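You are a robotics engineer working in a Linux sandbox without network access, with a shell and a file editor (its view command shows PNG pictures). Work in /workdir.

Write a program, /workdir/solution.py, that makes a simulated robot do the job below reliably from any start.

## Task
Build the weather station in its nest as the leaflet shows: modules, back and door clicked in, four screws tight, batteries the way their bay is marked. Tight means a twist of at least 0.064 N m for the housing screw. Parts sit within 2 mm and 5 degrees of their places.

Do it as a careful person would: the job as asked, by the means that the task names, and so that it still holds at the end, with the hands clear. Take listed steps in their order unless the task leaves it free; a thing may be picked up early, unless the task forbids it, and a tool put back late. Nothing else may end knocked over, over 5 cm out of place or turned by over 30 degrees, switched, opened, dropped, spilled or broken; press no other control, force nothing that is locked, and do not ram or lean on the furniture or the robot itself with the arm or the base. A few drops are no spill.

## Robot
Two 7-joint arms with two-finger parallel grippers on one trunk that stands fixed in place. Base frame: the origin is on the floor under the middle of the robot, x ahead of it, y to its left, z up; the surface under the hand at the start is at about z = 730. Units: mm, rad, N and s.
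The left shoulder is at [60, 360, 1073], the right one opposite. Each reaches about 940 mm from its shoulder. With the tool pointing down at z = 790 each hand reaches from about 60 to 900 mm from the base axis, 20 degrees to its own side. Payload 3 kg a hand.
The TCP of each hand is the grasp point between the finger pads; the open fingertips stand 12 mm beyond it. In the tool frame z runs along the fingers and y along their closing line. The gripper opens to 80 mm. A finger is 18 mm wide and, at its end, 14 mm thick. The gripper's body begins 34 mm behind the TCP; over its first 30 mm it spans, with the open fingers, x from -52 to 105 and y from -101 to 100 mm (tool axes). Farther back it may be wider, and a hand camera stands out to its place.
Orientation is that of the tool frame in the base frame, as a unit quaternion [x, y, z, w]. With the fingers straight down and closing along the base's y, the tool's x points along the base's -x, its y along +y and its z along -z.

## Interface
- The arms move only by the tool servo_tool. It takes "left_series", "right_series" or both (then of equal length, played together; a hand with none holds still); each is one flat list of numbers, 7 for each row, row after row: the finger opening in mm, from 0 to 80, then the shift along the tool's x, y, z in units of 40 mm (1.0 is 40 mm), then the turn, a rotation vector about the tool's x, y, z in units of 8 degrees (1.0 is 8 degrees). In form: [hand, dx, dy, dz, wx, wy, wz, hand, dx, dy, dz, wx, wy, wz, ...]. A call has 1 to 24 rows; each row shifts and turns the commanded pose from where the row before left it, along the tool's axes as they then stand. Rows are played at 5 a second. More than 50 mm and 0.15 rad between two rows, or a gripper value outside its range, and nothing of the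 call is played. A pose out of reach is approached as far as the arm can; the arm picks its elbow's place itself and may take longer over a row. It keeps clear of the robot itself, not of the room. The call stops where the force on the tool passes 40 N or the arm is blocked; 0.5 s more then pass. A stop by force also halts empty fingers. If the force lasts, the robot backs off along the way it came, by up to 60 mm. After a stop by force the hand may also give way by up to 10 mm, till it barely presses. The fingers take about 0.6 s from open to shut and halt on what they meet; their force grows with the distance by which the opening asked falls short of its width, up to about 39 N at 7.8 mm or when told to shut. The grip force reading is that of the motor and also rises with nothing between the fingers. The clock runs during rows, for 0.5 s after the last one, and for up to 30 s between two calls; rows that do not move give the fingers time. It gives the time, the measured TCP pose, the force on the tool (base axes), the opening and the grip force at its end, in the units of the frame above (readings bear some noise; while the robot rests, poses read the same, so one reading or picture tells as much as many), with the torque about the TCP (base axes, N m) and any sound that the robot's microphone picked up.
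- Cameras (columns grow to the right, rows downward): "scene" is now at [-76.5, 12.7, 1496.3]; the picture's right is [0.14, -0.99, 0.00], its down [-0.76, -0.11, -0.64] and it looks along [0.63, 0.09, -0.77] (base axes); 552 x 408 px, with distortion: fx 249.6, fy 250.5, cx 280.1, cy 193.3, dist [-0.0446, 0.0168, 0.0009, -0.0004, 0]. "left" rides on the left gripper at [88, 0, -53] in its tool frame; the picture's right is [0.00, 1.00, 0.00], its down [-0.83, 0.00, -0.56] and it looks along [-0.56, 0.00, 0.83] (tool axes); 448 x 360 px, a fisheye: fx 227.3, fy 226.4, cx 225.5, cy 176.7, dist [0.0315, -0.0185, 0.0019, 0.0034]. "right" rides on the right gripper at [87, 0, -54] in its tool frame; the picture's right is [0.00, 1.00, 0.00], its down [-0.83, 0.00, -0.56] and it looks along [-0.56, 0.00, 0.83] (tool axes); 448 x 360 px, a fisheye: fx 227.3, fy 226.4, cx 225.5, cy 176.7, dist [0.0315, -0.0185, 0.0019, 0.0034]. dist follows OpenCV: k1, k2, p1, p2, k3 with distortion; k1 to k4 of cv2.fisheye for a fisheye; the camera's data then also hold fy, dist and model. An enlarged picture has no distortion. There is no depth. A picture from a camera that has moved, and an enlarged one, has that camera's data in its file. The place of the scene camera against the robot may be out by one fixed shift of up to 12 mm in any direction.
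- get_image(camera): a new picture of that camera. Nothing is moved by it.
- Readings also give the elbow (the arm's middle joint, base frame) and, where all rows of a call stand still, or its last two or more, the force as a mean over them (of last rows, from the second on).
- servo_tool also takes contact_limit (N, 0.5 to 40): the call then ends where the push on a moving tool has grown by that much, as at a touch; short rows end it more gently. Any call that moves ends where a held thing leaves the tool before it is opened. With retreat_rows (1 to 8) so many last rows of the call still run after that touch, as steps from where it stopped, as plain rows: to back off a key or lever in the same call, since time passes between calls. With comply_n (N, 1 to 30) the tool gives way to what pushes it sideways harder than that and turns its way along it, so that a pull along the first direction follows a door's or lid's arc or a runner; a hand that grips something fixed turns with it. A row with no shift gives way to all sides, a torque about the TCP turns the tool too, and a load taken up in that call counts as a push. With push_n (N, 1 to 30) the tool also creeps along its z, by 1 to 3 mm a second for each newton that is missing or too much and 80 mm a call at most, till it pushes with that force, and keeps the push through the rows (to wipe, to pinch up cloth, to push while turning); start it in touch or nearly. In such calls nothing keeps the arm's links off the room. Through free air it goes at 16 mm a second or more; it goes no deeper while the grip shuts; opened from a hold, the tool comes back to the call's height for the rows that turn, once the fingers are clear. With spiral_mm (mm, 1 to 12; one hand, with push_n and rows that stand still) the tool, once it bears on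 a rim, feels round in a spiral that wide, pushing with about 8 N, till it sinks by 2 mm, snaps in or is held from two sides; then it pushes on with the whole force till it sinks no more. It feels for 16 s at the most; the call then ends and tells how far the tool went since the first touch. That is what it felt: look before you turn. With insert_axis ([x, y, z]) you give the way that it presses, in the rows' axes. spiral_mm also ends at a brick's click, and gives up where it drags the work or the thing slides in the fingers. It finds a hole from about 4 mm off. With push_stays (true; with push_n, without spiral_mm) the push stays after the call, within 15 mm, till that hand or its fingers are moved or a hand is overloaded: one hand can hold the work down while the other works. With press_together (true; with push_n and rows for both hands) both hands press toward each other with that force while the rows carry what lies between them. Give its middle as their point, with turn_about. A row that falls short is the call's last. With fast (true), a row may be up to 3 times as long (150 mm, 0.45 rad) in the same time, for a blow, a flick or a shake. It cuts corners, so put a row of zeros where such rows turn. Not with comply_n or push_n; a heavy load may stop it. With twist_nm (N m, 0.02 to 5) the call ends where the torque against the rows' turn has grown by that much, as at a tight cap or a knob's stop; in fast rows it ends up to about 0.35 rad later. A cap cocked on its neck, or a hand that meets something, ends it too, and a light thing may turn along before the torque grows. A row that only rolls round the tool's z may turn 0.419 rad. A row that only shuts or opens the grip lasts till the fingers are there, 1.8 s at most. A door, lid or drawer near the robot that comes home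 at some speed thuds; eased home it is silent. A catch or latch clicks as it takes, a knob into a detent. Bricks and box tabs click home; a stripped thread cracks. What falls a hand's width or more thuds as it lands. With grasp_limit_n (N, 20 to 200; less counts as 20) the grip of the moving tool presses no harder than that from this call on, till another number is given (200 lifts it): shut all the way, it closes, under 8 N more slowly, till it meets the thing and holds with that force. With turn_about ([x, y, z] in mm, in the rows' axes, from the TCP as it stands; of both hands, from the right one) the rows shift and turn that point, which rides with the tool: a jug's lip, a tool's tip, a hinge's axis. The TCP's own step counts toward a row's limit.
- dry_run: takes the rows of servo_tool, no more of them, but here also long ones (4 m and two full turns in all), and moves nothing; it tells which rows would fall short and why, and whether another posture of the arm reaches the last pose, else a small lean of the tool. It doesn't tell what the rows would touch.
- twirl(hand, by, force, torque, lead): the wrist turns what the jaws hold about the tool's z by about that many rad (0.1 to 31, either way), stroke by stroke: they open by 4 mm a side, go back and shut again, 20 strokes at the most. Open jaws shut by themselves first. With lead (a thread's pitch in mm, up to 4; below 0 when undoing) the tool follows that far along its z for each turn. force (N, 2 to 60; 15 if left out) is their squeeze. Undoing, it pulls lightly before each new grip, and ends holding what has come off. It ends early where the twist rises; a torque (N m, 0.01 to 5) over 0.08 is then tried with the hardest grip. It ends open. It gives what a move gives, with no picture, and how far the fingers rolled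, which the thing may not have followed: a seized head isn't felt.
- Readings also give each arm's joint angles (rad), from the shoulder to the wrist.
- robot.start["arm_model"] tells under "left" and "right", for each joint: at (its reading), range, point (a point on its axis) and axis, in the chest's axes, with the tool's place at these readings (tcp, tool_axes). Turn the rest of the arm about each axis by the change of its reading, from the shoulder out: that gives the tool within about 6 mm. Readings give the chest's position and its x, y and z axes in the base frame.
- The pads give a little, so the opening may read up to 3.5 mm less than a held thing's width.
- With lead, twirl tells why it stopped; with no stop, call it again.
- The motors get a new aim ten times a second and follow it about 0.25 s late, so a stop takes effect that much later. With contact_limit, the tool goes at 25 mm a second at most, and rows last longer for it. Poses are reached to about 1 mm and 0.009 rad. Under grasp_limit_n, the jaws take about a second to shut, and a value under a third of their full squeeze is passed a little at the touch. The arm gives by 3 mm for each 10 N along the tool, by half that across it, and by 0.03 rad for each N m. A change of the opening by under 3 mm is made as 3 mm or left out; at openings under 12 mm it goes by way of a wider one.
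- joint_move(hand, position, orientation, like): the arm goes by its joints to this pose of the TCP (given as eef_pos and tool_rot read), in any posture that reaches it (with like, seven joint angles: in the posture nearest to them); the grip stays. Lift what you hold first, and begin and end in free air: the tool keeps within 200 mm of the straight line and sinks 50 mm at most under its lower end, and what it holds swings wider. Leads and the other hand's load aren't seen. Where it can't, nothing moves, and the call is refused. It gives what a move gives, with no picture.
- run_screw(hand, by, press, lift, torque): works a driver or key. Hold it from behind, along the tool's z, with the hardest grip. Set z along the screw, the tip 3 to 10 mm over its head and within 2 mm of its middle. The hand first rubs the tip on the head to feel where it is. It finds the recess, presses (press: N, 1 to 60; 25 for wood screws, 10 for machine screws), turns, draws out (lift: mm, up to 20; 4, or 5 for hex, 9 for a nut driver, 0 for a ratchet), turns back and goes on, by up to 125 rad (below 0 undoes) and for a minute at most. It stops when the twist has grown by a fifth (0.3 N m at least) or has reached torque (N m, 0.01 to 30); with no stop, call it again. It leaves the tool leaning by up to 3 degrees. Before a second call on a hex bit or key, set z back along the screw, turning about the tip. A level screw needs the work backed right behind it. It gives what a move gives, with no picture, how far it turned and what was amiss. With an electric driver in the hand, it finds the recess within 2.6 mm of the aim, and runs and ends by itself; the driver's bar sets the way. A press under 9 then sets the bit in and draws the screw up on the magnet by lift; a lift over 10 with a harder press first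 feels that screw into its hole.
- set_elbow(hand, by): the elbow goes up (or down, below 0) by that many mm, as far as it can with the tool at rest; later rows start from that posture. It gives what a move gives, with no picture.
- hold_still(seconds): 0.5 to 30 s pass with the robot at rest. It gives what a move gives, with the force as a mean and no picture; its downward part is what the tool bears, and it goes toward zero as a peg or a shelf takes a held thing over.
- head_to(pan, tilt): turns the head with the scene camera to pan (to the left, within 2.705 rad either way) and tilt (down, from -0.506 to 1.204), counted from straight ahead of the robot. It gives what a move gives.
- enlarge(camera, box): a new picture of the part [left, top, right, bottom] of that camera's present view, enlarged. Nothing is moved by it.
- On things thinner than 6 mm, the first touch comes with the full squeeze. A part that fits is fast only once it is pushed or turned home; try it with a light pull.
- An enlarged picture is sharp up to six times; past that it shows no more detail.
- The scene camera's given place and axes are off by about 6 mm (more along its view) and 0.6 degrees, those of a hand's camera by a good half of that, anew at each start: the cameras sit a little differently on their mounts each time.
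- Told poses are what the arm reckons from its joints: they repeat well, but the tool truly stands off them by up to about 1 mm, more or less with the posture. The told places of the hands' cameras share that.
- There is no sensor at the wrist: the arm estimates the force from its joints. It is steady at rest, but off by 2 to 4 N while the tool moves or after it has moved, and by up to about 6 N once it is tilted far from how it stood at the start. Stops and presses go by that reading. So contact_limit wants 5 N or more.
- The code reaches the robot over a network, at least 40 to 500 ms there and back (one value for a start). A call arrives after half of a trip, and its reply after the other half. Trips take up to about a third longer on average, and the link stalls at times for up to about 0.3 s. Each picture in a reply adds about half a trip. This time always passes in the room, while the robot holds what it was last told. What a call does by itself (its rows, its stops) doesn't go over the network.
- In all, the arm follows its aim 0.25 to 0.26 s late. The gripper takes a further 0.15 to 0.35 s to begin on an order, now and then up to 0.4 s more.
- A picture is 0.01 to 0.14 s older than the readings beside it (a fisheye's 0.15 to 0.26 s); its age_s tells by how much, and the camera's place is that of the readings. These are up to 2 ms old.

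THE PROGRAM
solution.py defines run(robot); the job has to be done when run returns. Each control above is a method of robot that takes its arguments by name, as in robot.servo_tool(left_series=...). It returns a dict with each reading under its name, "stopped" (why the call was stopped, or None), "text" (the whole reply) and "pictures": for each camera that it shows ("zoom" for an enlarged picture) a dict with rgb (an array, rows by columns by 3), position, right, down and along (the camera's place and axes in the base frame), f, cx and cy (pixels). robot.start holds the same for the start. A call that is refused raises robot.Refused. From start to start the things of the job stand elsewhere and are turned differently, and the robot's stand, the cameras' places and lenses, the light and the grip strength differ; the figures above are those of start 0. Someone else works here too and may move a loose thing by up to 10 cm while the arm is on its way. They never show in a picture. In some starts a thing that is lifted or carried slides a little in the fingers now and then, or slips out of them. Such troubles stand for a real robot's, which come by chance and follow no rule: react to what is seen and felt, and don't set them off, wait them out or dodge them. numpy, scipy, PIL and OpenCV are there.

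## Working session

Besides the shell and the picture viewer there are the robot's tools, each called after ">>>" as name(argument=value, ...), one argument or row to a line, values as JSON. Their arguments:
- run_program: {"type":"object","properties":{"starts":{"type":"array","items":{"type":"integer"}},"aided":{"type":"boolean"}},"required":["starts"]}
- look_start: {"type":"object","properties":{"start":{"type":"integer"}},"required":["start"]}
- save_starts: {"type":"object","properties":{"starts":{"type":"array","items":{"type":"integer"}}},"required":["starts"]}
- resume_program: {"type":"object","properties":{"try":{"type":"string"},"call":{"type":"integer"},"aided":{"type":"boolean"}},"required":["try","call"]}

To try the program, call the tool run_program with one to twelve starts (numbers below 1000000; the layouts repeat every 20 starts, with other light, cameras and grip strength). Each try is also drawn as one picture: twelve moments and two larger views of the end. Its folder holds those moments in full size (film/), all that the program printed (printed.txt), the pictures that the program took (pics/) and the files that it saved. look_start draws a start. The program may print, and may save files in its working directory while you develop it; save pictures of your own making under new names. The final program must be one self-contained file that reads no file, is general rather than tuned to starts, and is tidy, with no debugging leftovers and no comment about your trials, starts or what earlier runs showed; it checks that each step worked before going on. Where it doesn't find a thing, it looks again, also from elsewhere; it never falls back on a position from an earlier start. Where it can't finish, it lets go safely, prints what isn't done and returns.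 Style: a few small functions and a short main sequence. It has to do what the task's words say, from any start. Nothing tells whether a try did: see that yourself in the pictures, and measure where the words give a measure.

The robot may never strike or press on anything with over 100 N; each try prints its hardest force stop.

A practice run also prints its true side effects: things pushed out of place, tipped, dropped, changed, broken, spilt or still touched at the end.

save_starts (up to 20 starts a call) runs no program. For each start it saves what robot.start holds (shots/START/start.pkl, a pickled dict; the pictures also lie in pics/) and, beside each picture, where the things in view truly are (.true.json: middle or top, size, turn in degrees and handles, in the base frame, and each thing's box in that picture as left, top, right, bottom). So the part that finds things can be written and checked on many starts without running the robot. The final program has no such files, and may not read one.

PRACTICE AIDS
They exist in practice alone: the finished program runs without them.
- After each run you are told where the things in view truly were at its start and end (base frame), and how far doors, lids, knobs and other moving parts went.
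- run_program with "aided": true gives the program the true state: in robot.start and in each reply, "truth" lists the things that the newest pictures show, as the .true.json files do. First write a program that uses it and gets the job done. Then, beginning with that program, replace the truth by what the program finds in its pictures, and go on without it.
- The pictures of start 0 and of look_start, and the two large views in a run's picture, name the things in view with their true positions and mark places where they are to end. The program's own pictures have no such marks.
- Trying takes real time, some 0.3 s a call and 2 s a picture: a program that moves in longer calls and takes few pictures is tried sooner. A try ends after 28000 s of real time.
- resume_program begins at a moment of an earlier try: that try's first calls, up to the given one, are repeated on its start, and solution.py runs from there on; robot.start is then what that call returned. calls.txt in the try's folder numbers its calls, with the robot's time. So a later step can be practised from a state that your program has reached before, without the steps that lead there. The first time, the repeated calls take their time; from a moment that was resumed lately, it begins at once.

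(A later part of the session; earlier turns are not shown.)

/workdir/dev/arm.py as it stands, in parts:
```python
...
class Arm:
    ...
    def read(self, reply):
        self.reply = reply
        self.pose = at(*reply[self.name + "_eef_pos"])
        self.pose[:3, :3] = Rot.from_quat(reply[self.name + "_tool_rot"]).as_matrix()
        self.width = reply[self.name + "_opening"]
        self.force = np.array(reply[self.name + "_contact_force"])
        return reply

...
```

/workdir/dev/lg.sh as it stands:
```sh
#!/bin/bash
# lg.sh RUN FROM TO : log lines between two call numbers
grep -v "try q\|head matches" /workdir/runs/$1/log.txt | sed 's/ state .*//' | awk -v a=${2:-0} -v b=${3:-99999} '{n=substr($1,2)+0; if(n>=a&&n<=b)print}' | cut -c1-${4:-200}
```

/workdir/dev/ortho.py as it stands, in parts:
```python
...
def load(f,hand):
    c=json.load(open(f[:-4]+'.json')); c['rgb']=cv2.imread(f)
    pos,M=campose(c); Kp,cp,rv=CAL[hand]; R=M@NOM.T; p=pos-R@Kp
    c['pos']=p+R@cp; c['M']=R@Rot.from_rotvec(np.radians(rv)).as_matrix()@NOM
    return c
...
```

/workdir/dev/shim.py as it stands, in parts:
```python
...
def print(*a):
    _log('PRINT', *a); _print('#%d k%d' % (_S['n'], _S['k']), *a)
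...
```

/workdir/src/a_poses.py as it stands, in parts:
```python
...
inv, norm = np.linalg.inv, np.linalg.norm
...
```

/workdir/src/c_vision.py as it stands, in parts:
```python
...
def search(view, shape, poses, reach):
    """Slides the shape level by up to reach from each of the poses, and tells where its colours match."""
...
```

View /workdir/dev/m.png

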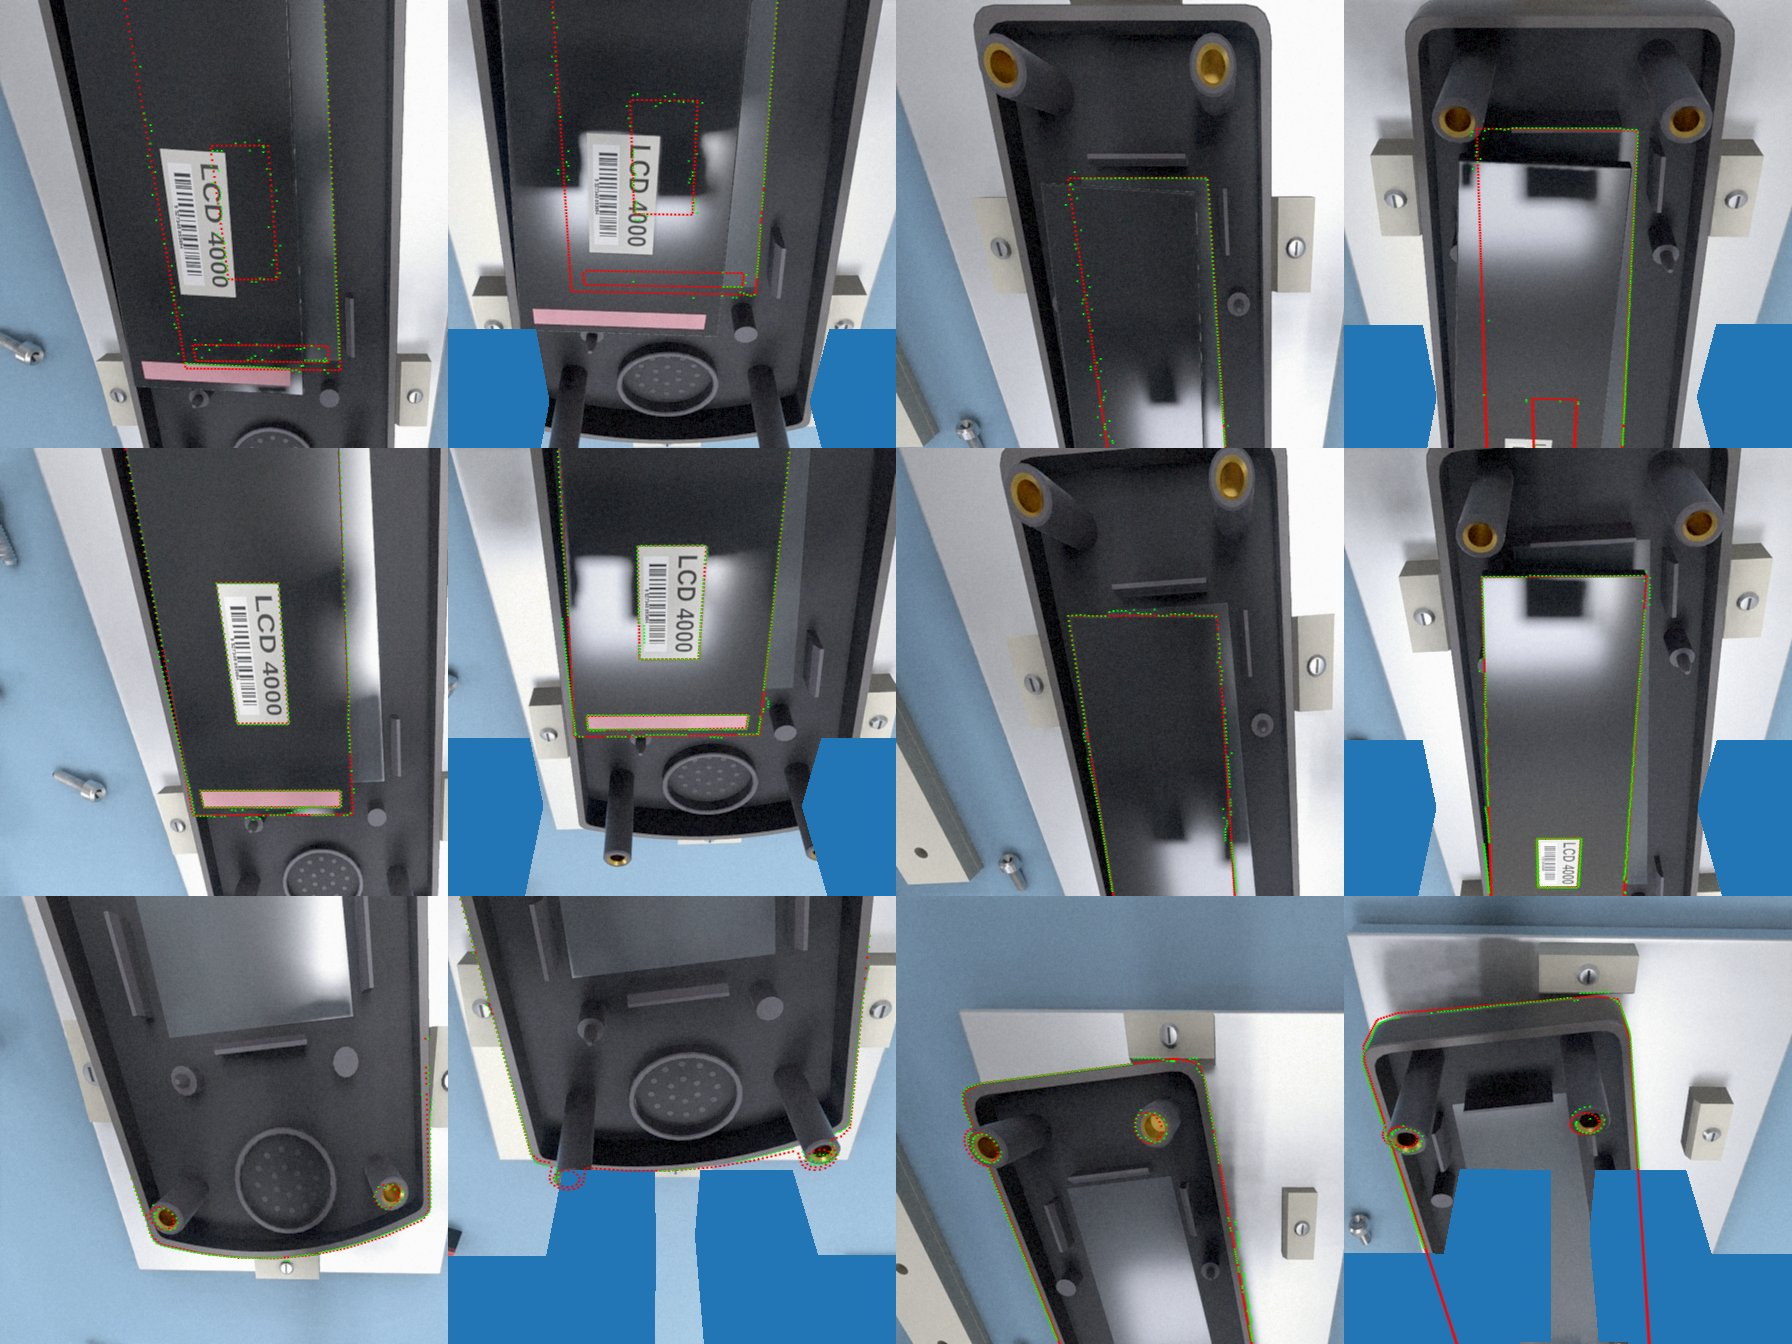

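```bash
cd /workdir && dev/lg.sh 074_start771 1030 2700 190 | grep -v "hand matches\|check_load\|joint_move" | cut -c1-165 | awk '!/identify/ || / q0.[5-9]/' | head -110
```

```text
#1037 1681s   lower left left 0.1 err [0.4 0.1 0.1] [ 0.4 -0.4  0.1] [ 443.2 -172.7  755.4] lean[ 0.4 -0.4] yaw-111 F [1.2, -2.4, 0.3]
#1038 1682s   gripped left radio module fit w 29.0 slip [-0.2  0.   0. ] [0.  0.1 0. ]
#1040 1684s     slip [-0.2  0.   0.1] [ 0.1 -0.7 -0.2] w 29.0 TRUE d=[ 0.3  0.2 -0.3] yaw69.0 tilt0
#1043 1692s     slip [-0.1  0.  -0. ] [ 0.  -0.4  0. ] w 29.0 TRUE d=[-0.2  0.2 -0.2] yaw-101.0 tilt2
#1050 1701s   lower left left 7.2 err [0.3 0.1 7.5] [ 0.2 -0.2  0.3] [618.3  43.2 786.6] lean[1.8 0.9] yaw94 F [0.6, -1.6, 5.8]
#1053 1704s     slip [ 0.2 -0.2  5.6] [-0.4 -0.2  0.8] w 21.8 TRUE d=[-0.3  0.1  0.2] yaw-102.0 tilt4
#1053 1704s PRINT Trying again: the radio module has slid in the fingers.
#1058 1715s     servo_tool left  [576.0, 80.2, 876.4] F [0.5, 0.6, 0.2] T [0.01, 0.29, 0.08] heard: thud | stopped in row 8 (left hand): the held thing left the tool
#1058 1715s PRINT Trying again: the left hand was stopped: stopped in row 8 (left hand): the held thing left the tool; the commanded pose is now the measured one.
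#1060 1717s MOUNT 5 radio module
#1068 1727s   lower left left -0.1 err [-0.   0.9 -0.1] [-0.  -0.  -0.1] [618.1  43.8 786.5] lean[1.9 1. ] yaw-87 F [2.4, -2.2, -0.3]
#1069 1729s     servo_tool left 8 [619.2, 42.8, 774.6] F [-1.0, -1.0, 8.7] T [0.17, 0.27, 0.1] 
#1070 1731s     servo_tool left 14 [619.1, 42.8, 774.5] F [1.7, -2.3, 12.7] T [0.18, 0.26, 0.09] 
#1071 1733s     servo_tool left 20 [619.1, 42.9, 774.4] F [1.6, -2.8, 19.4] T [0.2, 0.28, 0.08] 
#1072 1735s     servo_tool left 25 [619.1, 43.0, 774.3] F [1.2, -3.2, 26.4] T [0.19, 0.29, 0.09] 
#1073 1737s     servo_tool left 30 [619.1, 43.2, 774.3] F [2.1, -4.5, 31.3] T [0.21, 0.29, 0.09] 
#1074 1739s     servo_tool left 30 [618.6, 43.7, 774.3] F [5.8, -5.9, 30.5] T [0.3, 0.33, 0.06] 
#1078 1745s NOT FAST
#1078 1745s PRINT Trying again: the radio module is not fast in its seat.
#1078 1745s MOUNT 5 radio module
#1131 1916s   identify left RADIO s0.14 q0.52 [819.8 547.7 731.9] lean[-5.4 98.7] yaw-82.9 TRUE d=[225.7 388.  -41.1] yaw127.0 tilt111
#1131 1916s   identify left RADIO s0.18 q0.51 [819.7 547.7 732. ] lean[-5.4 98.6] yaw97.1 TRUE d=[225.6 388.  -41.1] yaw127.0 tilt111
#1153 1976s   identify left RADIO s0.22 q0.75 [597.4 165.5 774.9] lean[88.7 66.8] yaw37.6 TRUE d=[0.3 0.3 0.4] yaw127.0 tilt111
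#1155 1984s  TAKE radio module pass left pitch 0 placer None twist 11 stretch 484 open 40 cost 14.2 crowd 0.62
#1160 1992s   fit take RADIO q0.86 moved [-0.2 -0.1  0.1] [-1.   1.  -0.6] [597.3 165.4 775. ] lean[89.9 65. ] yaw35.0 TRUE d=[0.1 0.1 0.5] yaw127.0 tilt111
#1170 2005s   lower left left 13.0 err [ 0.4 -0.3 13.4] [-0.3 -0.3 -0. ] [593.2 171.2 796.8] lean[-0.3 -0.3] yaw-54 F [2.3, 1.4, 2.5]
#1170 2005s PRINT Trying again: the fingers have no room at the radio module.
#1171 2006s MOUNT 5 radio module
#1177 2024s   identify left RADIO s0.20 q0.72 [597.9 165.4 775.3] lean[88.4 67.3] yaw38.5 TRUE d=[-0.2  0.3  0.8] yaw127.0 tilt111
#1177 2024s   identify left RADIO s0.18 q0.74 [597.9 165.5 775.3] lean[88.6 66.9] yaw38.1 TRUE d=[-0.2  0.2  0.8] yaw127.0 tilt111
#1179 2034s  TAKE radio module shift left pitch 0 placer None twist 18 stretch 497 open 42 cost 14.5 crowd 0.70
#1184 2042s   fit take RADIO q0.85 moved [-0.2  0.  -0.1] [-0.8  0.8 -0.7] [597.8 165.5 775.2] lean[89.7 65.1] yaw35.8 TRUE d=[-0.4  0.3  0.7] yaw127.0 tilt111
#1197 2058s   lower left left 3.1 err [-0.2 -0.3  3.7] [ 0.  -0.2 -0.2] [600.  159.7 779. ] lean[ 0.  -0.2] yaw-84 F [1.6, 0.0, 2.5]
#1198 2060s   gripped left radio module shift w 28.6 slip [ 0.3 -0.   3.7] [ 0.  -0.9 -0. ]
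#1199 2061s     servo_tool left  [600.1, 160.6, 822.6] F [0.8, -1.3, 0.1] T [0.16, 0.16, 0.11] stopped in row 4 (left hand): the held thing left the tool; the comman
#1199 2061s PRINT Trying again: the left hand was stopped: stopped in row 4 (left hand): the held thing left the tool; the commanded pose is now the measured one.
#1201 2064s MOUNT 5 radio module
#1215 2100s   identify left RADIO s0.20 q0.57 [620.5 173.5 771.6] lean[-16.8  97.5] yaw102.2 TRUE d=[24.3 -3.3 -0.5] yaw-11.0 tilt24
#1219 2114s  TAKE radio module shift left pitch 0 placer None twist 23 stretch 517 open 39 cost 10.1 crowd 0.27
#1224 2122s   fit take RADIO q0.29 moved [ 1.8 -2.5 -2.3] [-3.4  5.7  0.1] [622.5 171.1 770.1] lean[-17.2 103.7] yaw99.4 TRUE d=[26.2 -5.8 -2.8] yaw-11.0 tilt24
#1236 2137s   lower left left 6.3 err [0.2 0.4 6.6] [ 0.2  0.2 -0. ] [627.9 171.4 778.4] lean[0.2 0.2] yaw-40 F [2.8, -2.2, 2.4]
#1238 2140s PRINT Trying again: the radio module was not gripped.
#1239 2141s MOUNT 5 radio module
#1401 2509s   identify right RADIO s0.16 q0.52 [ 552.  -355.9  736.9] lean[38.5 58.4] yaw-121.2 TRUE d=[ -39.5 -534.5  -29.7] yaw7.0 tilt25
#1401 2509s   identify right RADIO s0.16 q0.55 [ 548.8 -355.2  743.9] lean[41.7 61.5] yaw53.9 TRUE d=[ -42.7 -534.   -23.2] yaw7.0 tilt25
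#1403 2517s  TAKE radio module shift right pitch 0 placer None twist 10 stretch 423 open 27 cost 2.7 crowd 0.00
#1408 2524s   fit take RADIO q0.48 moved [ 1.5 -1.4 -3.8] [1.9 1.9 2. ] [ 550.  -356.8  740.4] lean[41.1 65.1] yaw56.4 TRUE d=[ -41.2 -535.4  -27. ] yaw7.0 tilt25
#1420 2539s   lower right left -0.1 err [-0.1 -0.1 -0.1] [0.3 0.2 0.3] [ 555.4 -360.2  744. ] lean[0.3 0.2] yaw58 F [-1.5, -1.2, -0.1]
#1421 2540s   gripped right radio module shift w 13.0 slip [-0.1  0.  -0.1] [-0.  -0.4  0. ]
#1423 2542s     slip [-0.1  0.  -0.1] [-0.  -0.4  0. ] w 13.0 TRUE d=[ -41.7 -534.9   35.6] yaw7.0 tilt25
#1431 2553s   lower right left 3.2 err [ 0.1 -0.   3.3] [-0.4  0.3 -0.2] [ 627.1 -124.1  751.2] lean[-0.8  0.4] yaw67 F [-0.5, -0.6, 3.4]
#1592 2934s   identify left RADIO s0.20 q0.51 [584.  198.5 776.6] lean[72.9 11.8] yaw2.9 TRUE d=[-11.9  16.9   9.6] yaw7.0 tilt25
#1594 2945s  TAKE radio module shift left pitch 0 placer None twist 0 stretch 467 open 43 cost 7.7 crowd 0.11
#1599 2953s   fit take RADIO q0.19 moved [-1.1 -2.4 -2. ] [ 2.8 -0.6 -7.2] [583.8 196.2 775. ] lean[76.5  2.5] yaw-3.6 TRUE d=[-13.   14.4   7.6] yaw7.0 tilt25
#1599 2953s PRINT Trying again: the radio module is no longer where it was.
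#1599 2953s MOUNT 5 radio module
#1719 3244s   identify right RADIO s0.23 q0.53 [ 626.1 -119.3  751.2] lean[ -47.6 -106.1] yaw58.8 TRUE d=[  23.4 -291.7  -20.9] yaw7.0 tilt25
#1721 3254s  TAKE radio module shift right pitch 0 placer None twist 39 stretch 535 open 41 cost 3.0 crowd 0.00
#1726 3262s   fit take RADIO q0.52 moved [-0.9 -0.3  1.9] [ 0.4 -2.1  1.6] [ 625.2 -119.4  753.2] lean[ -46.6 -108.5] yaw58.3 TRUE d=[  22.5 -292.   -19. ] yaw7.0 ti
#1737 3276s   lower right left 9.0 err [0.4 0.3 9.4] [-0.1  0.4  0.1] [ 620.8 -117.5  762.4] lean[-0.1  0.4] yaw31 F [-1.0, 1.3, 2.0]
#1739 3279s PRINT Trying again: the radio module was not gripped.
#1740 3280s MOUNT 5 radio module
#1780 3374s   identify left RADIO s0.19 q0.51 [819.5 547.5 732.6] lean[-3.2 98. ] yaw94.2 TRUE d=[229.5 372.7 -37.4] yaw7.0 tilt25
#1780 3374s   identify left RADIO s0.17 q0.55 [827.5 555.4 747. ] lean[ -12.1 -150.2] yaw-14.3 TRUE d=[227.1 380.7 -28.1] yaw7.0 tilt25
#1925 3726s   identify left RADIO s0.13 q0.53 [588.2 194.6 758.1] lean[79.3 13.7] yaw-171.9 TRUE d=[-7.6 12.8 -9.7] yaw7.0 tilt25
#1925 3726s   identify left RADIO s0.19 q0.50 [584.  198.8 776.8] lean[73.9 12.5] yaw3.2 TRUE d=[-11.9  17.2   9.6] yaw7.0 tilt25
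#1927 3735s  TAKE radio module pass left pitch 0 placer right twist 18 stretch 474 open 40 cost 8.9 crowd 0.37
#1932 3744s   fit take RADIO q0.40 moved [-0.7 -4.8 -6.7] [-0.1  1.6  1. ] [587.3 189.8 751.4] lean[79.1 15.4] yaw-172.2 TRUE d=[ -8.4   8.  -16.4] yaw7.0 tilt25
#1932 3744s PRINT Trying again: the radio module is no longer where it was.
#1932 3744s MOUNT 5 radio module
#2008 3921s   identify left RADIO s0.18 q0.68 [596.5 171.9 763. ] lean[-24.    0.6] yaw98.5 TRUE d=[-0.4 -0.3  0.4] yaw7.0 tilt25
#2010 3930s  TAKE radio module shift left pitch 0 placer None twist 86 stretch 490 open 44 cost 9.6 crowd 0.21
#2015 3939s   fit take RADIO q0.80 moved [-0.1  0.1  0.2] [-0.   0.  -0.2] [596.3 172.  763.2] lean[-24.    0.7] yaw98.3 TRUE d=[-0.6 -0.2  0.6] yaw7.0 tilt25
#2027 3953s   lower left left 6.2 err [ 0.9 -1.1  7.1] [-0.2 -0.4 -0. ] [597.9 172.8 776.6] lean[-0.2 -0.4] yaw-151 F [0.6, 0.5, 4.1]
#2028 3959s   gripped left radio module shift w 37.4 slip [ 0.5 -0.   7.8] [ 0.  -0.4  0. ]
#2030 3961s     slip [ 0.5 -0.   7.8] [ 0.  -0.4  0. ] w 11.0 TRUE d=[1.1 0.8 3.4] yaw29.0 tilt91
#2037 3972s   lower left left -0.0 err [ 0.1 -0.2 -0. ] [ 0.2  0.  -0. ] [455.9 241.2 771.1] lean[0.5 0.2] yaw-62 F [1.6, -1.0, 0.1]
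#2049 3994s   identify left RADIO s0.21 q0.51 [466.7 233.9 759.2] lean[ 46.5 -77. ] yaw-59.1 TRUE d=[ 2.7 -4.7  6.2] yaw121.0 tilt90
#2055 4012s   fit locate BOARD q0.59 moved [-5.6  0.   1.2] [-0.1  0.1  4.2] [610.4  71.7 763.2] lean[1.7 1.3] yaw7.5 TRUE d=[-0.5 -0.5  1. ] yaw-82.0 tilt5
#2055 4012s  TAKE radio module pass left pitch 0 placer right twist 87 stretch 356 open 40 cost 0.7 crowd 0.00
#2061 4025s   fit take RADIO q0.47 moved [0.8 0.3 0. ] [ 1.4 -4.7  0.8] [467.4 234.3 759.8] lean[ 50.1 -80.4] yaw-57.0 TRUE d=[ 3.5 -4.4  6.2] yaw121.0 tilt90
#2073 4040s   lower left left 0.3 err [-0.7 -0.4  0.3] [-0.   0.1 -0.3] [472.1 237.1 766.5] lean[-0.   0.1] yaw-148 F [0.6, -0.1, -1.3]
#2075 4043s PRINT Trying again: the radio module was not gripped.
#2076 4044s MOUNT 5 radio module
#2086 4063s   identify left RADIO s0.20 q0.57 [469.3 228.6 758.8] lean[ 43.8 -78.6] yaw-61.2 TRUE d=[ 2.2 -4.8  5.8] yaw119.0 tilt90
#2086 4063s   identify left RADIO s0.23 q0.57 [469.3 228.6 758.8] lean[ 43.8 -78.6] yaw-61.2 TRUE d=[ 2.2 -4.8  5.8] yaw119.0 tilt90
#2088 4073s  TAKE radio module shift left pitch 0 placer None twist 3 stretch 356 open 23 cost 2.8 crowd 0.00
#2093 4081s   fit take RADIO q0.56 moved [ 0.1 -0.4 -0.3] [-3.  -0.6 -0.4] [469.4 228.2 758.4] lean[ 42.7 -78.1] yaw-58.8 TRUE d=[ 2.3 -5.2  5.5] yaw119.0 tilt90
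#2105 4096s   lower left left 0.3 err [-0.6  0.3  0.3] [-0.   0.2  0.2] [464.9 220.9 763. ] lean[-0.   0.2] yaw-61 F [2.1, 0.7, 0.1]
#2106 4097s   gripped left radio module shift w 11.0 slip [-0.5 -0.   0.3] [-0.  -2.8  0. ]
#2108 4098s     slip [-0.4 -0.7  6.5] [-0.3 -1.3 -0.6] w 11.0 TRUE d=[ 3.8 -5.9 -0.9] yaw117.0 tilt91
#2116 4109s   lower left left 0.4 err [ 0.7 -0.   0.4] [-0.2 -0.5  0.1] [460.5 257.3 771.9] lean[0.9 0.2] yaw-59 F [0.3, -0.9, -2.0]
#2124 4122s   identify left RADIO s0.35 q0.91 [448.6 290.7 746.5] lean[ 43.1 -78.4] yaw-61.7 TRUE d=[-0.6  0.4 -0.5] yaw-142.0 tilt90
#2129 4135s   fit locate BOARD q0.54 moved [-0.1  0.4 -0.5] [-0.1  0.1  0.3] [610.3  72.  762.7] lean[1.6 1.5] yaw7.7 TRUE d=[-0.5 -0.1  0.5] yaw-82.0 tilt5
#2129 4135s  TAKE radio module pass left pitch 0 placer right twist 97 stretch 331 open 40 cost 0.8 crowd 0.00
#2135 4149s   fit take RADIO q0.71 moved [-1.3 -0.6  0.3] [-2.7  4.6 -0.4] [447.3 290.1 746.2] lean[ 40. -74.] yaw-61.9 TRUE d=[-1.9 -0.2 -0.1] yaw-142.0 tilt90
#2147 4164s   lower left left 0.2 err [ 0.1 -0.6  0.2] [ 0.2  0.2 -0.1] [451.9 291.9 751.8] lean[0.2 0.2] yaw-152 F [2.0, -0.2, -0.4]
#2148 4165s   gripped left radio module pass w 29.3 slip [0.2 0.  0.2] [ 0.  -5.8  0. ]
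#2150 4167s     slip [ 1.   0.  -0.4] [-0.  -1.8  0. ] w 29.3 TRUE d=[-1.3 -0.8 -0.7] yaw-93.0 tilt90
#2162 4189s   lower right left -0.3 err [-0.3  0.6 -0.3] [ 0.   0.1 -0. ] [509.3   6.9 953.3] lean[0.2 0.5] yaw90 F [-1.4, 1.2, 0.1]
#2163 4191s   gripped right radio module fit w 29.0 slip [ 0.4  0.  -0.1] [0. 0. 0.]
#2169 4203s     slip [ 0.5 -0.2  1.2] [-0. -1. -0.] w 29.0 TRUE d=[-0.3 -0.8 -0.1] yaw-97.0 tilt4
#2177 4212s   lower right left 2.9 err [-0.1 -0.2  3.3] [-0.1 -0.   0.2] [614.2  44.3 784.5] lean[0.5 1.3] yaw98 F [-0.5, -2.0, 1.4]
#2180 4216s     slip [ 0.5 -0.2  1.3] [-0.1 -1.1  0.1] w 29.0 TRUE d=[-0.1 -0.6  0.7] yaw-97.0 tilt3
#2188 4226s   lower right left 2.8 err [-0.5 -0.2  3.1] [0.1 0.2 0.3] [613.8  44.2 784.3] lean[0.6 1.4] yaw98 F [-0.9, 0.2, 1.6]
#2199 4239s   lower right left 3.2 err [0.  0.2 3.7] [-0.4 -0.2 -0.2] [614.8  43.8 791.1] lean[1.2 1.2] yaw98 F [-1.3, -1.0, 4.4]
#2200 4241s     servo_tool right 8 [615.2, 43.6, 790.5] F [-0.5, -1.4, 7.4] T [0.06, -0.14, 0.23] 
#2201 4243s     servo_tool right 14 [615.1, 43.7, 790.3] F [-1.1, -2.5, 13.5] T [-0.01, -0.15, 0.22] 
#2202 4245s     servo_tool right 20 [615.1, 43.7, 790.1] F [-1.1, -2.3, 19.5] T [-0.03, -0.15, 0.23] 
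#2203 4247s     servo_tool right 25 [615.1, 43.3, 789.1] F [-3.3, -4.7, 25.7] T [0.09, -0.22, 0.18] heard: snap
```

```bash
cd /workdir && dev/lg.sh 074_start761 1290 1400 190 | grep -v "hand matches\|identify" | cut -c1-200 | head -40; echo; dev/lg.sh 074_start767 1380 1530 190 | grep -v "hand matches\|identify" | cut -c1-200 | head -50
```

```text
#1290 1762s   lower right left -0.4 err [-0.1 -0.1 -0.4] [-0.   0.  -0.1] [469.   15.1 750.9] lean[ 0. -0.] yaw90 F [-0.4, -2.0, 1.6]
#1291 1763s   gripped right screwdriver pass w 27.4 slip [-0.2  0.  -0.4] [-0.  -0.1  0. ]
#1293 1764s   fit check_load DRIVER q0.91 moved [ 0.  -0.1  0.7] [ 0.   0.7 -0.6]
#1293 1764s     slip [-0.1  0.1  0.6] [ 0.   0.6 -0.6] w 27.4 TRUE d=[ 1.   1.  -4.7] yaw-91.0 tilt17
#1304 1783s   lower left left 0.0 err [-0.3 -0.1  0. ] [-0.  -0.  -0.2] [617.5 -15.1 978.3] lean[3.7 0. ] yaw-90 F [-0.7, -0.2, 2.5]
#1305 1784s   gripped left screwdriver fit w 32.1 slip [0.1 0.  0.1] [-0.  0.  0.]
#1310 1798s     joint_move right  [380.0, -521.2, 948.9] F [-1.2, -0.9, 0.7] T [-0.08, 0.01, -0.22] 
#1313 1802s   fit check_load DRIVER q0.45 moved [-0.5  0.1 -0.5] [-0.   0.3 -0. ]
#1313 1802s     slip [-0.8  0.1 -0.3] [-0.   0.3 -0. ] w 32.1 TRUE d=[-1.6  4.   2.2] yaw-62.0 tilt87
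#1317 1807s   fit locate BACK q0.78 moved [ 0.9 -0.2  0.1] [ 0.1  0.  -0. ] [618.8  74.2 756.1] lean[0.1 0. ] yaw-0.1 TRUE d=[0.8 0.2 0.1] yaw-90.0 tilt0
#1319 1810s   lower left left -0.5 err [-0.1 -0.7 -0.5] [-0.1 -0.1  0.2] [590.5 -22.8 964.6] lean[-0.1 -0.1] yaw-54 F [0.8, -1.5, 0.3]
#1320 1867s     run_screw left  [588.1, -19.3, 963.8] F [1.0, -0.4, -1.8] T [-0.12, 0.09, 0.03] turned: 9.111
#1320 1867s   DROVE [-28. -96.] aside 0 0 tip in tool axes [ 6.  -1.9 -6. ] None true [590.0, -22.0, 777.0]
#1324 1874s   fit check_load DRIVER q0.60 moved [ 0.  -0.1  0.4] [ 0.1  1.7 -0. ]
#1324 1874s     slip [-1.7 -0.   0.5] [ 0.1  1.7 -0. ] w 31.5 TRUE d=[-1.6  2.9  0.5] yaw-59.0 tilt88
#1328 1879s   fit locate BACK q0.73 moved [-0.8  0.8  0.4] [ 0.1  0.1 -0.3] [617.9  75.  756.5] lean[0.2 0.1] yaw-0.3 TRUE d=[-0.   0.   0.5] yaw-90.0 tilt0
#1330 1881s   lower left left 0.3 err [-0.2 -1.4  0.3] [ 0.4 -0.2 -0. ] [591.3 -24.7 966.5] lean[ 0.4 -0.2] yaw-54 F [-0.4, -1.7, -1.1]
#1331 1894s     run_screw left  [589.8, -25.1, 957.6] F [0.3, -0.2, 1.8] T [-0.25, 0.05, 0.03] turned: 0.087 | stopped: the twist has grown
#1331 1894s   DROVE [-28. -96.] aside 0 0 tip in tool axes [-0.8 -0.5  1.3] the twist has grown true [589.0, -21.0, 776.0]
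#1335 1898s   fit check_load DRIVER q0.60 moved [ 0.1 -0.1  0.3] [ 0.1  1.7 -0. ]
#1335 1898s     slip [-1.6 -0.1  0.5] [ 0.1  1.7 -0. ] w 31.5 TRUE d=[-2.2  3.1  0.9] yaw-68.0 tilt88
#1339 1903s   fit locate BACK q0.84 moved [-0.1 -0.3  0.2] [ 0.1 -0.   0.1] [617.8  74.8 756.8] lean[0.3 0.1] yaw-0.2 TRUE d=[-0.1 -0.3  0.8] yaw-90.0 tilt0
#1341 1905s   lower left left 0.4 err [-0.4 -0.2  0.4] [ 0.   0.  -0.3] [647.2 -24.2 966.6] lean[-0. -0.] yaw-54 F [0.2, -1.6, 0.1]
#1342 1968s     run_screw left  [642.2, -25.3, 961.3] F [1.6, -1.9, -0.1] T [0.04, 0.16, 0.06] turned: 0.0 | stopped: the bit has found no recess
#1342 1968s   DROVE [ 28. -96.] aside 0 0 tip in tool axes [ 0.2 -1.4 -2.4] the bit has found no recess true [645.0, -21.0, 777.0]
#1346 1973s   fit check_load DRIVER q0.54 moved [-0.   0.1  0.2] [-0.1 -0.7 -0. ]
#1346 1973s     slip [0.8 0.  0.3] [-0.1 -0.7 -0. ] w 31.4 TRUE d=[-5.8  3.4  5.2] yaw-31.0 tilt86
#1350 1978s   fit locate BACK q0.89 moved [ 0.3 -0.2 -1.3] [ 0.  -0.   0.2] [618.1  74.5 755.4] lean[0.3 0.1] yaw-0.1 TRUE d=[ 0.1 -0.5 -0.6] yaw-90.0 tilt0
#1353 1981s   lower left left 1.9 err [ 0.9 -0.3  2. ] [0.1 0.2 0.1] [645.7 -21.6 966.7] lean[0.1 0.2] yaw-29 F [2.4, -0.3, 1.2]
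#1354 2044s     run_screw left  [641.0, -23.2, 966.5] F [0.5, 0.5, -0.2] T [-0.06, -0.11, 0.04] turned: 0.0 | stopped: the bit has found no recess
#1354 2044s   DROVE [ 28. -96.] aside 0 25 tip in tool axes [ 1.8 -4.3 -9.1] the bit has found no recess true [645.0, -22.0, 777.0]
#1357 2047s   fit check_load DRIVER q0.54 moved [0.5 2.7 3.9] [-2.  -0.9 -0. ]
#1357 2047s     slip [1.6 0.6 4. ] [-2.  -0.9 -0. ] w 31.0 TRUE d=[-1.5  6.4  6.8] yaw-52.0 tilt86
#1361 2052s   fit locate BACK q0.00 moved [0. 0. 0.] [ 0.  0. -0.] [618.1  74.5 755.4] lean[0.3 0.1] yaw-0.1 TRUE d=[24.1  4.5 -0.6] yaw-103.0 tilt0
#1363 2057s PRINT Trying again: the station is not where it was.
#1366 2059s   fit check_load DRIVER q0.18 moved [-0.1 -0.3 -1.2] [ 0.2  0.1 -0.1]
#1366 2059s     slip [1.6 0.6 4. ] [-2.  -0.9 -0. ] w 31.0 TRUE d=[-9.9 11.1  9.3] yaw-40.0 tilt80
#1377 2076s   lower right left 0.3 err [-0.2 -0.3 -0.3] [-0.1  0.3 -0.2] [605.4 -11.9 929. ] lean[90.  -0.2] yaw90 F [-3.6, -1.2, 4.0]
#1378 2078s   gripped right screwdriver pass w 30.0 slip [0. 0. 0.] [-0.  -0.1  0. ]
#1389 2096s   lower right left 0.2 err [-0.3 -0.3  0.2] [-0.1 -0.2 -0.1] [467.5  14.7 751.5] lean[-0.1 -0.2] yaw90 F [-1.2, -1.4, 1.2]

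#1381 1935s   lower left left 0.1 err [-0.3 -0.4  0.1] [ 0.3 -0.2 -0.3] [643.5 -16.8 963.9] lean[ 0.3 -0.2] yaw-54 F [-2.1, 0.2, -1.2]
#1382 1992s     run_screw left  [645.8, -20.0, 958.1] F [-2.4, -0.8, -0.2] T [0.02, -0.19, -0.1] turned: 6.248 | stopped: the twist has grown
#1382 1992s   DROVE [ 28. -96.] aside 0 0 tip in tool axes [-1.6 -0.7 -1.3] the twist has grown true [646.0, -20.0, 777.0]
#1386 1998s   fit check_load DRIVER q0.66 moved [-0.4  0.2 -0.5] [-0.2 -1.3  0.1]
#1386 1998s     slip [ 1.6  0.  -0.6] [-0.2 -1.7  0.1] w 31.5 TRUE d=[ 2.6 -1.8  1.9] yaw145.0 tilt88
#1390 2002s   fit locate BACK q0.63 moved [ 0.2 -0.2 -0.9] [-0.   0.   0.3] [619.   77.  755.4] lean[0.4 0. ] yaw0.0 TRUE d=[ 1.   1.  -0.6] yaw-90.0 tilt0
#1392 2004s   lower left left -0.2 err [-0.7 -1.  -0.2] [ 0.4 -0.1  0.4] [597.4 183.2 964.8] lean[ 0.4 -0.1] yaw-35 F [-1.5, -0.4, -1.1]
#1393 2052s     run_screw left  [599.9, 181.8, 959.8] F [-2.0, -1.0, 0.7] T [0.09, -0.14, -0.18] turned: 9.18 | stopped: the twist has grown
#1393 2052s   DROVE [-18. 106.] aside 0 0 tip in tool axes [-1.2 -0.5 -1.8] the twist has grown true [600.0, 182.0, 777.0]
#1397 2055s   fit check_load DRIVER q0.73 moved [ 3.7  0.3 -5.2] [-0.2 -1.4  0.1]
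#1397 2055s     slip [ 5.8  0.1 -5.2] [-0.2 -1.8  0.1] w 31.5 TRUE d=[ 0.5 -0.   8.2] yaw141.0 tilt88
#1401 2060s   fit locate BACK q0.71 moved [ 0.3  0.1 -0.4] [0.  0.1 0.3] [619.3  77.1 755. ] lean[0.4 0.1] yaw0.3 TRUE d=[ 0.3  1.1 -1. ] yaw-90.0 tilt0
#1403 2062s   lower left left 0.7 err [-0.2 -0.1  0.7] [0.1 0.3 0.1] [636.8 181.8 960.6] lean[0.1 0.3] yaw-35 F [-1.2, 0.1, 4.1]
#1404 2125s     run_screw left  [639.8, 176.4, 958.3] F [-0.9, -1.2, 1.0] T [0.09, -0.19, -0.03] turned: 0.0 | stopped: the bit has found no recess
#1404 2125s   DROVE [ 18. 106.] aside 0 0 tip in tool axes [-4.4 -0.9 -5.4] the bit has found no recess true [636.0, 182.0, 777.0]
#1407 2129s   fit check_load DRIVER q0.71 moved [ 3.2  0.5 -8. ] [-0.4 -3.8  0.1]
#1407 2129s     slip [ 7.9  0.1 -7.9] [-0.4 -4.2  0.1] w 31.5 TRUE d=[-1.9  0.1 11. ] yaw120.0 tilt90
#1411 2133s   fit locate BACK q0.80 moved [ 0.2  0.1 -0.2] [0. 0. 0.] [619.4  77.2 754.8] lean[0.5 0.1] yaw0.3 TRUE d=[ 0.4  1.2 -1.2] yaw-90.0 tilt0
#1414 2136s   lower left left 1.3 err [-0.4 -0.4  1.4] [-0.  -0.2  0.2] [632.4 182.1 958.2] lean[-0.  -0.2] yaw-10 F [1.2, 0.4, 1.1]
#1415 2189s     run_screw left  [634.3, 164.9, 961.9] F [-2.2, -1.0, -1.5] T [0.04, -0.16, -0.29] turned: 0.716
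#1415 2189s   DROVE [ 18. 106.] aside 0 25 tip in tool axes [  3.2 -16.6 -12.2] None true [636.0, 182.0, 777.0]
#1419 2196s   fit check_load DRIVER q0.78 moved [-1.5  0.4 -9.6] [-0.2 -7.4  0.1]
#1419 2196s     slip [ 7.   0.3 -9.1] [-0.2 -7.8  0.1] w 31.5 TRUE d=[-2.5  0.9 12.8] yaw-8.0 tilt94
#1419 2196s PRINT Trying again: the screwdriver has slid in the fingers.
#1422 2200s   fit check_load DRIVER q0.45 moved [ 0.5 -0.4  2.2] [ 0.4 -0.9 -0.1]
#1422 2200s     slip [2.  0.1 2.1] [ 0.4 -1.3 -0.1] w 31.5 TRUE d=[ 5.4 -1.5  1.9] yaw163.0 tilt86
#1434 2218s   lower right left -0.6 err [-0.   0.6 -0. ] [ 0.   0.3 -0.5] [619.6 -11.1 930.3] lean[90.1 -0.8] yaw89 F [-3.0, -1.5, -2.2]
#1435 2220s   gripped right screwdriver pass w 27.6 slip [-0.   0.  -0.5] [-0.   0.1  0. ]
#1446 2238s   lower right left 0.9 err [-0.2 -0.2  0.9] [-0.  -0.   0.3] [467.9  15.5 751.8] lean[0. 0.] yaw91 F [-0.7, 1.7, 0.1]
#1458 2254s  TAKE screwdriver pass right pitch 0 placer left twist 2 stretch 480 open 39 cost 0.5 crowd 0.00
#1467 2265s   fit take DRIVER q0.67 moved [-0.   0.  -0.1] [ 0.3  0.1 -0.1] [ 468.6 -110.   742.9] lean[-86.3   0.9] yaw-169.6 TRUE d=[0.6 0.2 3.5] yaw-91.0 tilt173
#1482 2280s   lower right left 0.3 err [0.3 0.2 0.3] [ 0.1  0.4 -0.2] [467.9  16.  751.6] lean[0.1 0.4] yaw90 F [-1.0, 1.4, -0.1]
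#1483 2282s   gripped right screwdriver pass w 27.6 slip [0.2 0.  0.4] [-0.  -0.2  0. ]
#1485 2283s   fit check_load DRIVER q0.81 moved [-0.1  0.5  1. ] [ 0.  -1.5  0.2]
#1485 2283s     slip [-0.2  0.5  0.8] [ 0.  -1.7  0.2] w 27.6 TRUE d=[-0.3  0.8  3.1] yaw-90.0 tilt170
#1496 2302s   lower left left -0.7 err [-0.2  0.  -0.7] [ 0.1 -0.1  0.2] [618.9 -15.  976.7] lean[3.8 0.1] yaw-90 F [-1.1, 0.2, 0.4]
#1497 2303s   gripped left screwdriver fit w 31.8 slip [-0.   0.  -0.5] [ 0.  -0.1  0. ]
#1504 2315s   fit check_load DRIVER q0.61 moved [-0.3  0.6 -0.6] [-0.5 -1.9  0.1]
#1504 2315s     slip [ 1.7  0.1 -1.1] [-0.5 -2.   0.1] w 31.5 TRUE d=[ 3.4 -1.8  1.9] yaw138.0 tilt88
#1508 2320s   fit locate BACK q0.19 moved [-2.7 -3.3 -9.8] [-0.4  0.1 -7.8] [616.7  73.9 745. ] lean[0.  0.2] yaw-7.5 TRUE d=[-11.3 -56.1 -11. ] yaw-98.0 tilt0
#1510 2323s PRINT Trying again: the station is not where it was.
#1513 2325s   fit check_load DRIVER q0.92 moved [-0.5  0.5 -0.3] [-0.2 -1.8  0.1]
#1513 2325s     slip [ 1.4  0.3 -0.8] [-0.2 -1.8  0.1] w 31.5 TRUE d=[ 3.  -2.6  1.3] yaw124.0 tilt89
#1524 2342s   lower right left -0.3 err [ 0.3  0.3 -1. ] [-0.2  0.1  0. ] [640.1 -11.  929.1] lean[90.  -0.4] yaw90 F [-1.5, -2.4, -2.5]
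#1525 2343s   gripped right screwdriver pass w 27.6 slip [-0.1  0.  -0.3] [-0.  -0.2  0. ]
```

```bash
cd /workdir && for r in runs/07[1-4]_*; do echo -n "$(basename $r) "; grep "run_screw" $r/log.txt | sed -e 's/.*run_screw \(.\).*turned: \([-0-9.]*\)\(.*\)/\1\2\3/' -e 's/ | stopped: the twist has grown.*/T/' -e 's/ | stopped: the bit has found no recess.*/X/' -e 's/ | stop.*/?/' | awk '{printf "%s ", $0}' | sed 's/\(\.[0-9]\)[0-9]*/\1/g'; echo " $(grep -c 'station is not where' $r/log.txt)"; done
```

```text
071_start700 l6.4T l6.4T l9.0T l8.6T  0
071_start702 l9.3T l8.5T l6.8T l8.9T  0
071_start703 l9.4T l6.6 l0.0T l8.7T l8.6T  0
071_start708 l8.8T l8.6T l8.4T r6.0T  0
071_start711 l9.0T l6.2T l0.0X l5.9T l9.0T  0
071_start712 l9.2T l8.6T l8.9T l9.5T  0
071_start713 l8.5T l9.1T l9.4T l8.7T  0
071_start714 l9.2T l6.2T l9.0T l8.2T  0
071_start715 l9.0T l9.4T l9.1T l6.2T  0
071_start716  0
071_start718 l8.0T l8.6T l9.1T l8.5T  0
071_start719 l9.2T l9.2T l9.6T l9.1T  0
072_start701 l8.4T l8.2? l6.4T l9.7T l0.0X l6.4T  0
072_start704 l8.1T l9.1T l9.0T r9.0T  0
072_start705 l2.4 l1.4T l8.9T l7.9T r8.9T  0
072_start706 l9.2T l9.3T l9.1T l7.6T  0
072_start707 l9.3T l6.6T l2.3X l0.3T l9.1T  0
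072_start709 l8.4T l7.3T l9.3T l8.7T  0
072_start710 l8.8T l8.2T l0.0X l14.9 l0.0X l3.1? l7.7? l0.8T l7.2? l0.0X l1.7T  1
072_start717  0
072_start722 l9.2 l5.8T l8.5T l8.9T l7.2T  0
072_start728 l9.0T l9.9T l9.1T r6.5T  0
072_start735 l9.0T l8.8T l8.5T l9.3T  0
072_start736 l8.6T l0.0X l3.2T l8.2T l8.7T  0
073_start740  0
073_start743 r10.0T r9.3T r8.9T r6.3T  0
073_start744 l9.4T l6.4T l9.1T r8.6 r2.9T  1
073_start745 l9.5T l7.2T l8.8T r9.0T  0
073_start748 l9.1T l8.7T l9.0T r9.3T  0
073_start750 l6.2T l9.0T l8.3T l8.5T  1
073_start751 l2.1 l1.6T l9.4T l6.3 l0.0T l8.2T  1
073_start753 l8.5T l8.4T l9.2T l8.8T  0
073_start754 l8.8T l9.3T l9.4T l9.3T  0
073_start757 l9.0T l8.4T l6.6T l9.0T  0
073_start758  0
073_start759 l8.5T l6.8T l9.3T l8.8T  0
074_start760 l9.3T l9.1T l9.3T l9.2T  0
074_start761 l9.1 l0.0T l0.0X l0.0X l8.2T l8.3T l9.3T  1
074_start762 l8.2T l9.0T l8.7T l8.8T  0
074_start764 l0.0X l3.5T l6.4T l3.8X l0.0T r6.6T  0
074_start766 l9.4T l10.7T l8.2T l9.0T  0
074_start767 l8.2T l6.2T l9.1T l0.0X l0.7 l0.0X l8.5T  1
074_start769 l9.0T l8.3T l0.0X l6.4T l7.4T  0
074_start771  0
074_start772 l9.0T l8.6T l9.3T l9.1T  0
074_start775 l8.4T l8.9T l9.1T l9.1T  0
074_start776 l8.9T l9.4T l6.7T l7.7T  0
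074_start778 l9.0T l9.4T l9.5T l10.1T  0
```

```bash
cd /workdir && cat > dev/t_turn.py <<'E'
import sys,os,re,pickle,numpy as np
def records(run):
    R=[]
    with open(f'/workdir/runs/{run}/keep.pkl','rb') as f:
        while True:
            try: R.append(pickle.load(f))
            except Exception: break
    return R
for run in sorted(os.listdir('runs')):
    if not run.startswith(tuple(sys.argv[1:])): continue
    L=open(f'runs/{run}/log.txt').read().split('\n'); R=records(run); out=[]
    for i,l in enumerate(L):
        if 'run_screw' in l and 'DROVE' in L[i+1]:
            n=int(l.split()[0][1:]); t=float(re.search(r'turned: ([-0-9.]+)',l)[1]); s='T' if 'twist has' in l else 'X' if 'no recess' in l else '?' if 'stopped' in l else '-'
            m=re.search(r'true (\[.*\])',L[i+1])
            if not m: continue
            c=np.array(eval(m[1]))
            def yaw(rs):
                for r in rs:
                    for q in r['truth']:
                        if 'housing screw' in q['name'] and np.linalg.norm(q['centre']-c)<6: return q['yaw'],q['centre'][2]
                return np.nan,0
            nxt=[int(x.split()[0][1:]) for x in L[i+1:] if 'run_screw' in x]
            a,za=yaw([r for r in R if r['n']<n][::-1][:3]); b,zb=yaw([r for r in R if r['n']>n])
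            d=np.radians(a-b); d=(d-t+np.pi)%(2*np.pi)-np.pi+t
            out.append('%.1f%s/%.1f/%d'%(t,s,d,zb%10))
    print(run,' '.join(out))
E
python3 dev/t_turn.py 072 073 074; python3 - <<'E'
import pickle
with open('/workdir/runs/074_start760/keep.pkl','rb') as f:
    R=[]
    while True:
        try: R.append(pickle.load(f))
        except Exception: break
print([t for t in R[-1]['truth'] if 'screw' in t['name']][:2])
E
```

```text
072_start701 8.5T/9.4/6 8.3?/8.2/7 6.4T/7.4/6 9.7T/9.4/6 0.0X/2.9/7 6.4T/6.5/6
072_start704 8.2T/9.3/6 9.2T/9.4/6 9.0T/9.3/6 9.1T/9.3/6
072_start705 2.5-/0.8/7 1.4T/2.1/6 8.9T/9.3/6 8.0T/9.3/6 8.9T/9.3/6
072_start706 9.3T/9.3/6 9.3T/9.3/6 9.2T/9.3/6 7.7T/9.3/6
072_start707 9.4T/9.3/6 6.7T/9.4/6 2.3X/2.1/6 0.4T/0.8/6 9.2T/9.3/6
072_start709 8.5T/9.4/6 7.3T/9.3/6 9.3T/9.3/6 8.7T/9.3/6
072_start710 8.8T/9.3/6 8.3T/9.4/6 0.0X/0.0/7 15.0-/16.3/7 0.0X/-0.0/7 3.1?/6.2/7 7.7?/8.4/7 0.9T/3.5/6 7.2?/9.3/7 0.0X/0.2/6 1.8T/3.8/6
072_start717 
072_start722 9.3-/9.4/7 5.9T/6.3/6 8.6T/9.3/6 9.0T/9.4/6 7.2T/9.4/6
072_start728 9.1T/9.3/6 10.0T/9.3/6 9.2T/9.3/6 6.5T/9.3/6
072_start735 9.0T/9.3/6 8.9T/9.2/6 8.6T/9.3/6 9.3T/9.3/6
072_start736 8.7T/9.4/6 0.0X/2.8/7 3.2T/0.2/6 8.2T/9.4/6 8.7T/9.3/6
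073_start740 
073_start743 10.1T/10.1/6 9.3T/9.3/6 8.9T/9.4/6 6.3T/9.3/6
073_start744 9.4T/9.4/6 6.4T/9.3/6 9.2T/9.3/6 8.6-/7.0/7 3.0T/3.3/6
073_start745 9.5T/9.3/6 7.3T/9.4/6 8.8T/9.3/6 9.0T/9.4/6
073_start748 9.2T/9.4/6 8.8T/9.4/6 9.1T/9.3/6 9.4T/9.3/6
073_start750 6.2T/9.3/6 9.1T/9.3/6 8.4T/9.3/6 8.5T/9.4/6
073_start751 2.1-/0.4/7 1.7T/1.9/6 9.4T/nan/0 6.4-/9.3/6 0.1T/0.2/6 8.2T/9.4/6
073_start753 8.6T/9.4/6 8.5T/9.3/6 9.2T/9.3/6 8.8T/9.4/6
073_start754 8.8T/9.4/6 9.4T/9.3/6 9.4T/9.4/6 9.3T/9.3/6
073_start757 9.1T/9.4/6 8.5T/9.3/6 6.7T/9.3/6 9.0T/9.4/6
073_start758 
073_start759 8.6T/9.4/6 6.8T/9.4/6 9.4T/9.4/6 8.8T/9.3/6
074_start760 9.4T/9.3/6 9.2T/9.4/6 9.4T/9.3/6 9.3T/9.3/6
074_start761 9.1-/9.0/6 0.1T/0.4/6 0.0X/0.0/7 0.0X/2.9/6 8.2T/9.2/6 8.4T/9.3/6 9.4T/9.4/6
074_start762 8.2T/9.3/6 9.0T/9.3/6 8.8T/9.5/6 8.8T/9.3/6
074_start764 0.0X/2.6/7 3.5T/6.6/6 6.4T/9.3/6 3.9X/2.6/6 0.0T/0.4/6 6.7T/9.4/6
074_start766 9.4T/9.4/6 10.8T/9.4/6 8.2T/9.4/6 9.0T/9.4/6
074_start767 8.2T/9.4/6 6.2T/9.4/6 9.2T/9.4/6 0.0X/0.0/7 0.7-/-0.0/7 0.0X/-0.1/7 8.6T/9.5/6
074_start769 9.1T/9.3/6 8.4T/9.4/6 0.0X/2.7/7 6.4T/6.5/6 7.4T/9.4/6
074_start771 
074_start772 9.0T/9.4/6 8.6T/9.3/6 9.3T/9.3/6 9.2T/9.3/6
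074_start775 8.5T/9.4/6 9.0T/9.4/6 9.2T/9.4/6 9.2T/9.3/6
074_start776 8.9T/9.3/6 9.4T/9.4/6 6.8T/9.3/6 7.7T/9.3/6
074_start778 9.0T/9.4/6 9.4T/9.4/6 9.6T/9.3/6 10.1T/9.4/6
[{'name': 'housing screw', 'centre': [586.0, 181.0, 776.0], 'size': [7.0, 7.0, 16.0], 'yaw': -96.0, 'tilt': 0, 'foot_top_z': [768.0, 784.0]}, {'name': 'housing screw', 'centre': [597.0, -21.0, 776.0], 'size': [7.0, 7.0, 16.0], 'yaw': 108.0, 'tilt': 0, 'foot_top_z': [768.0, 784.0]}]
```

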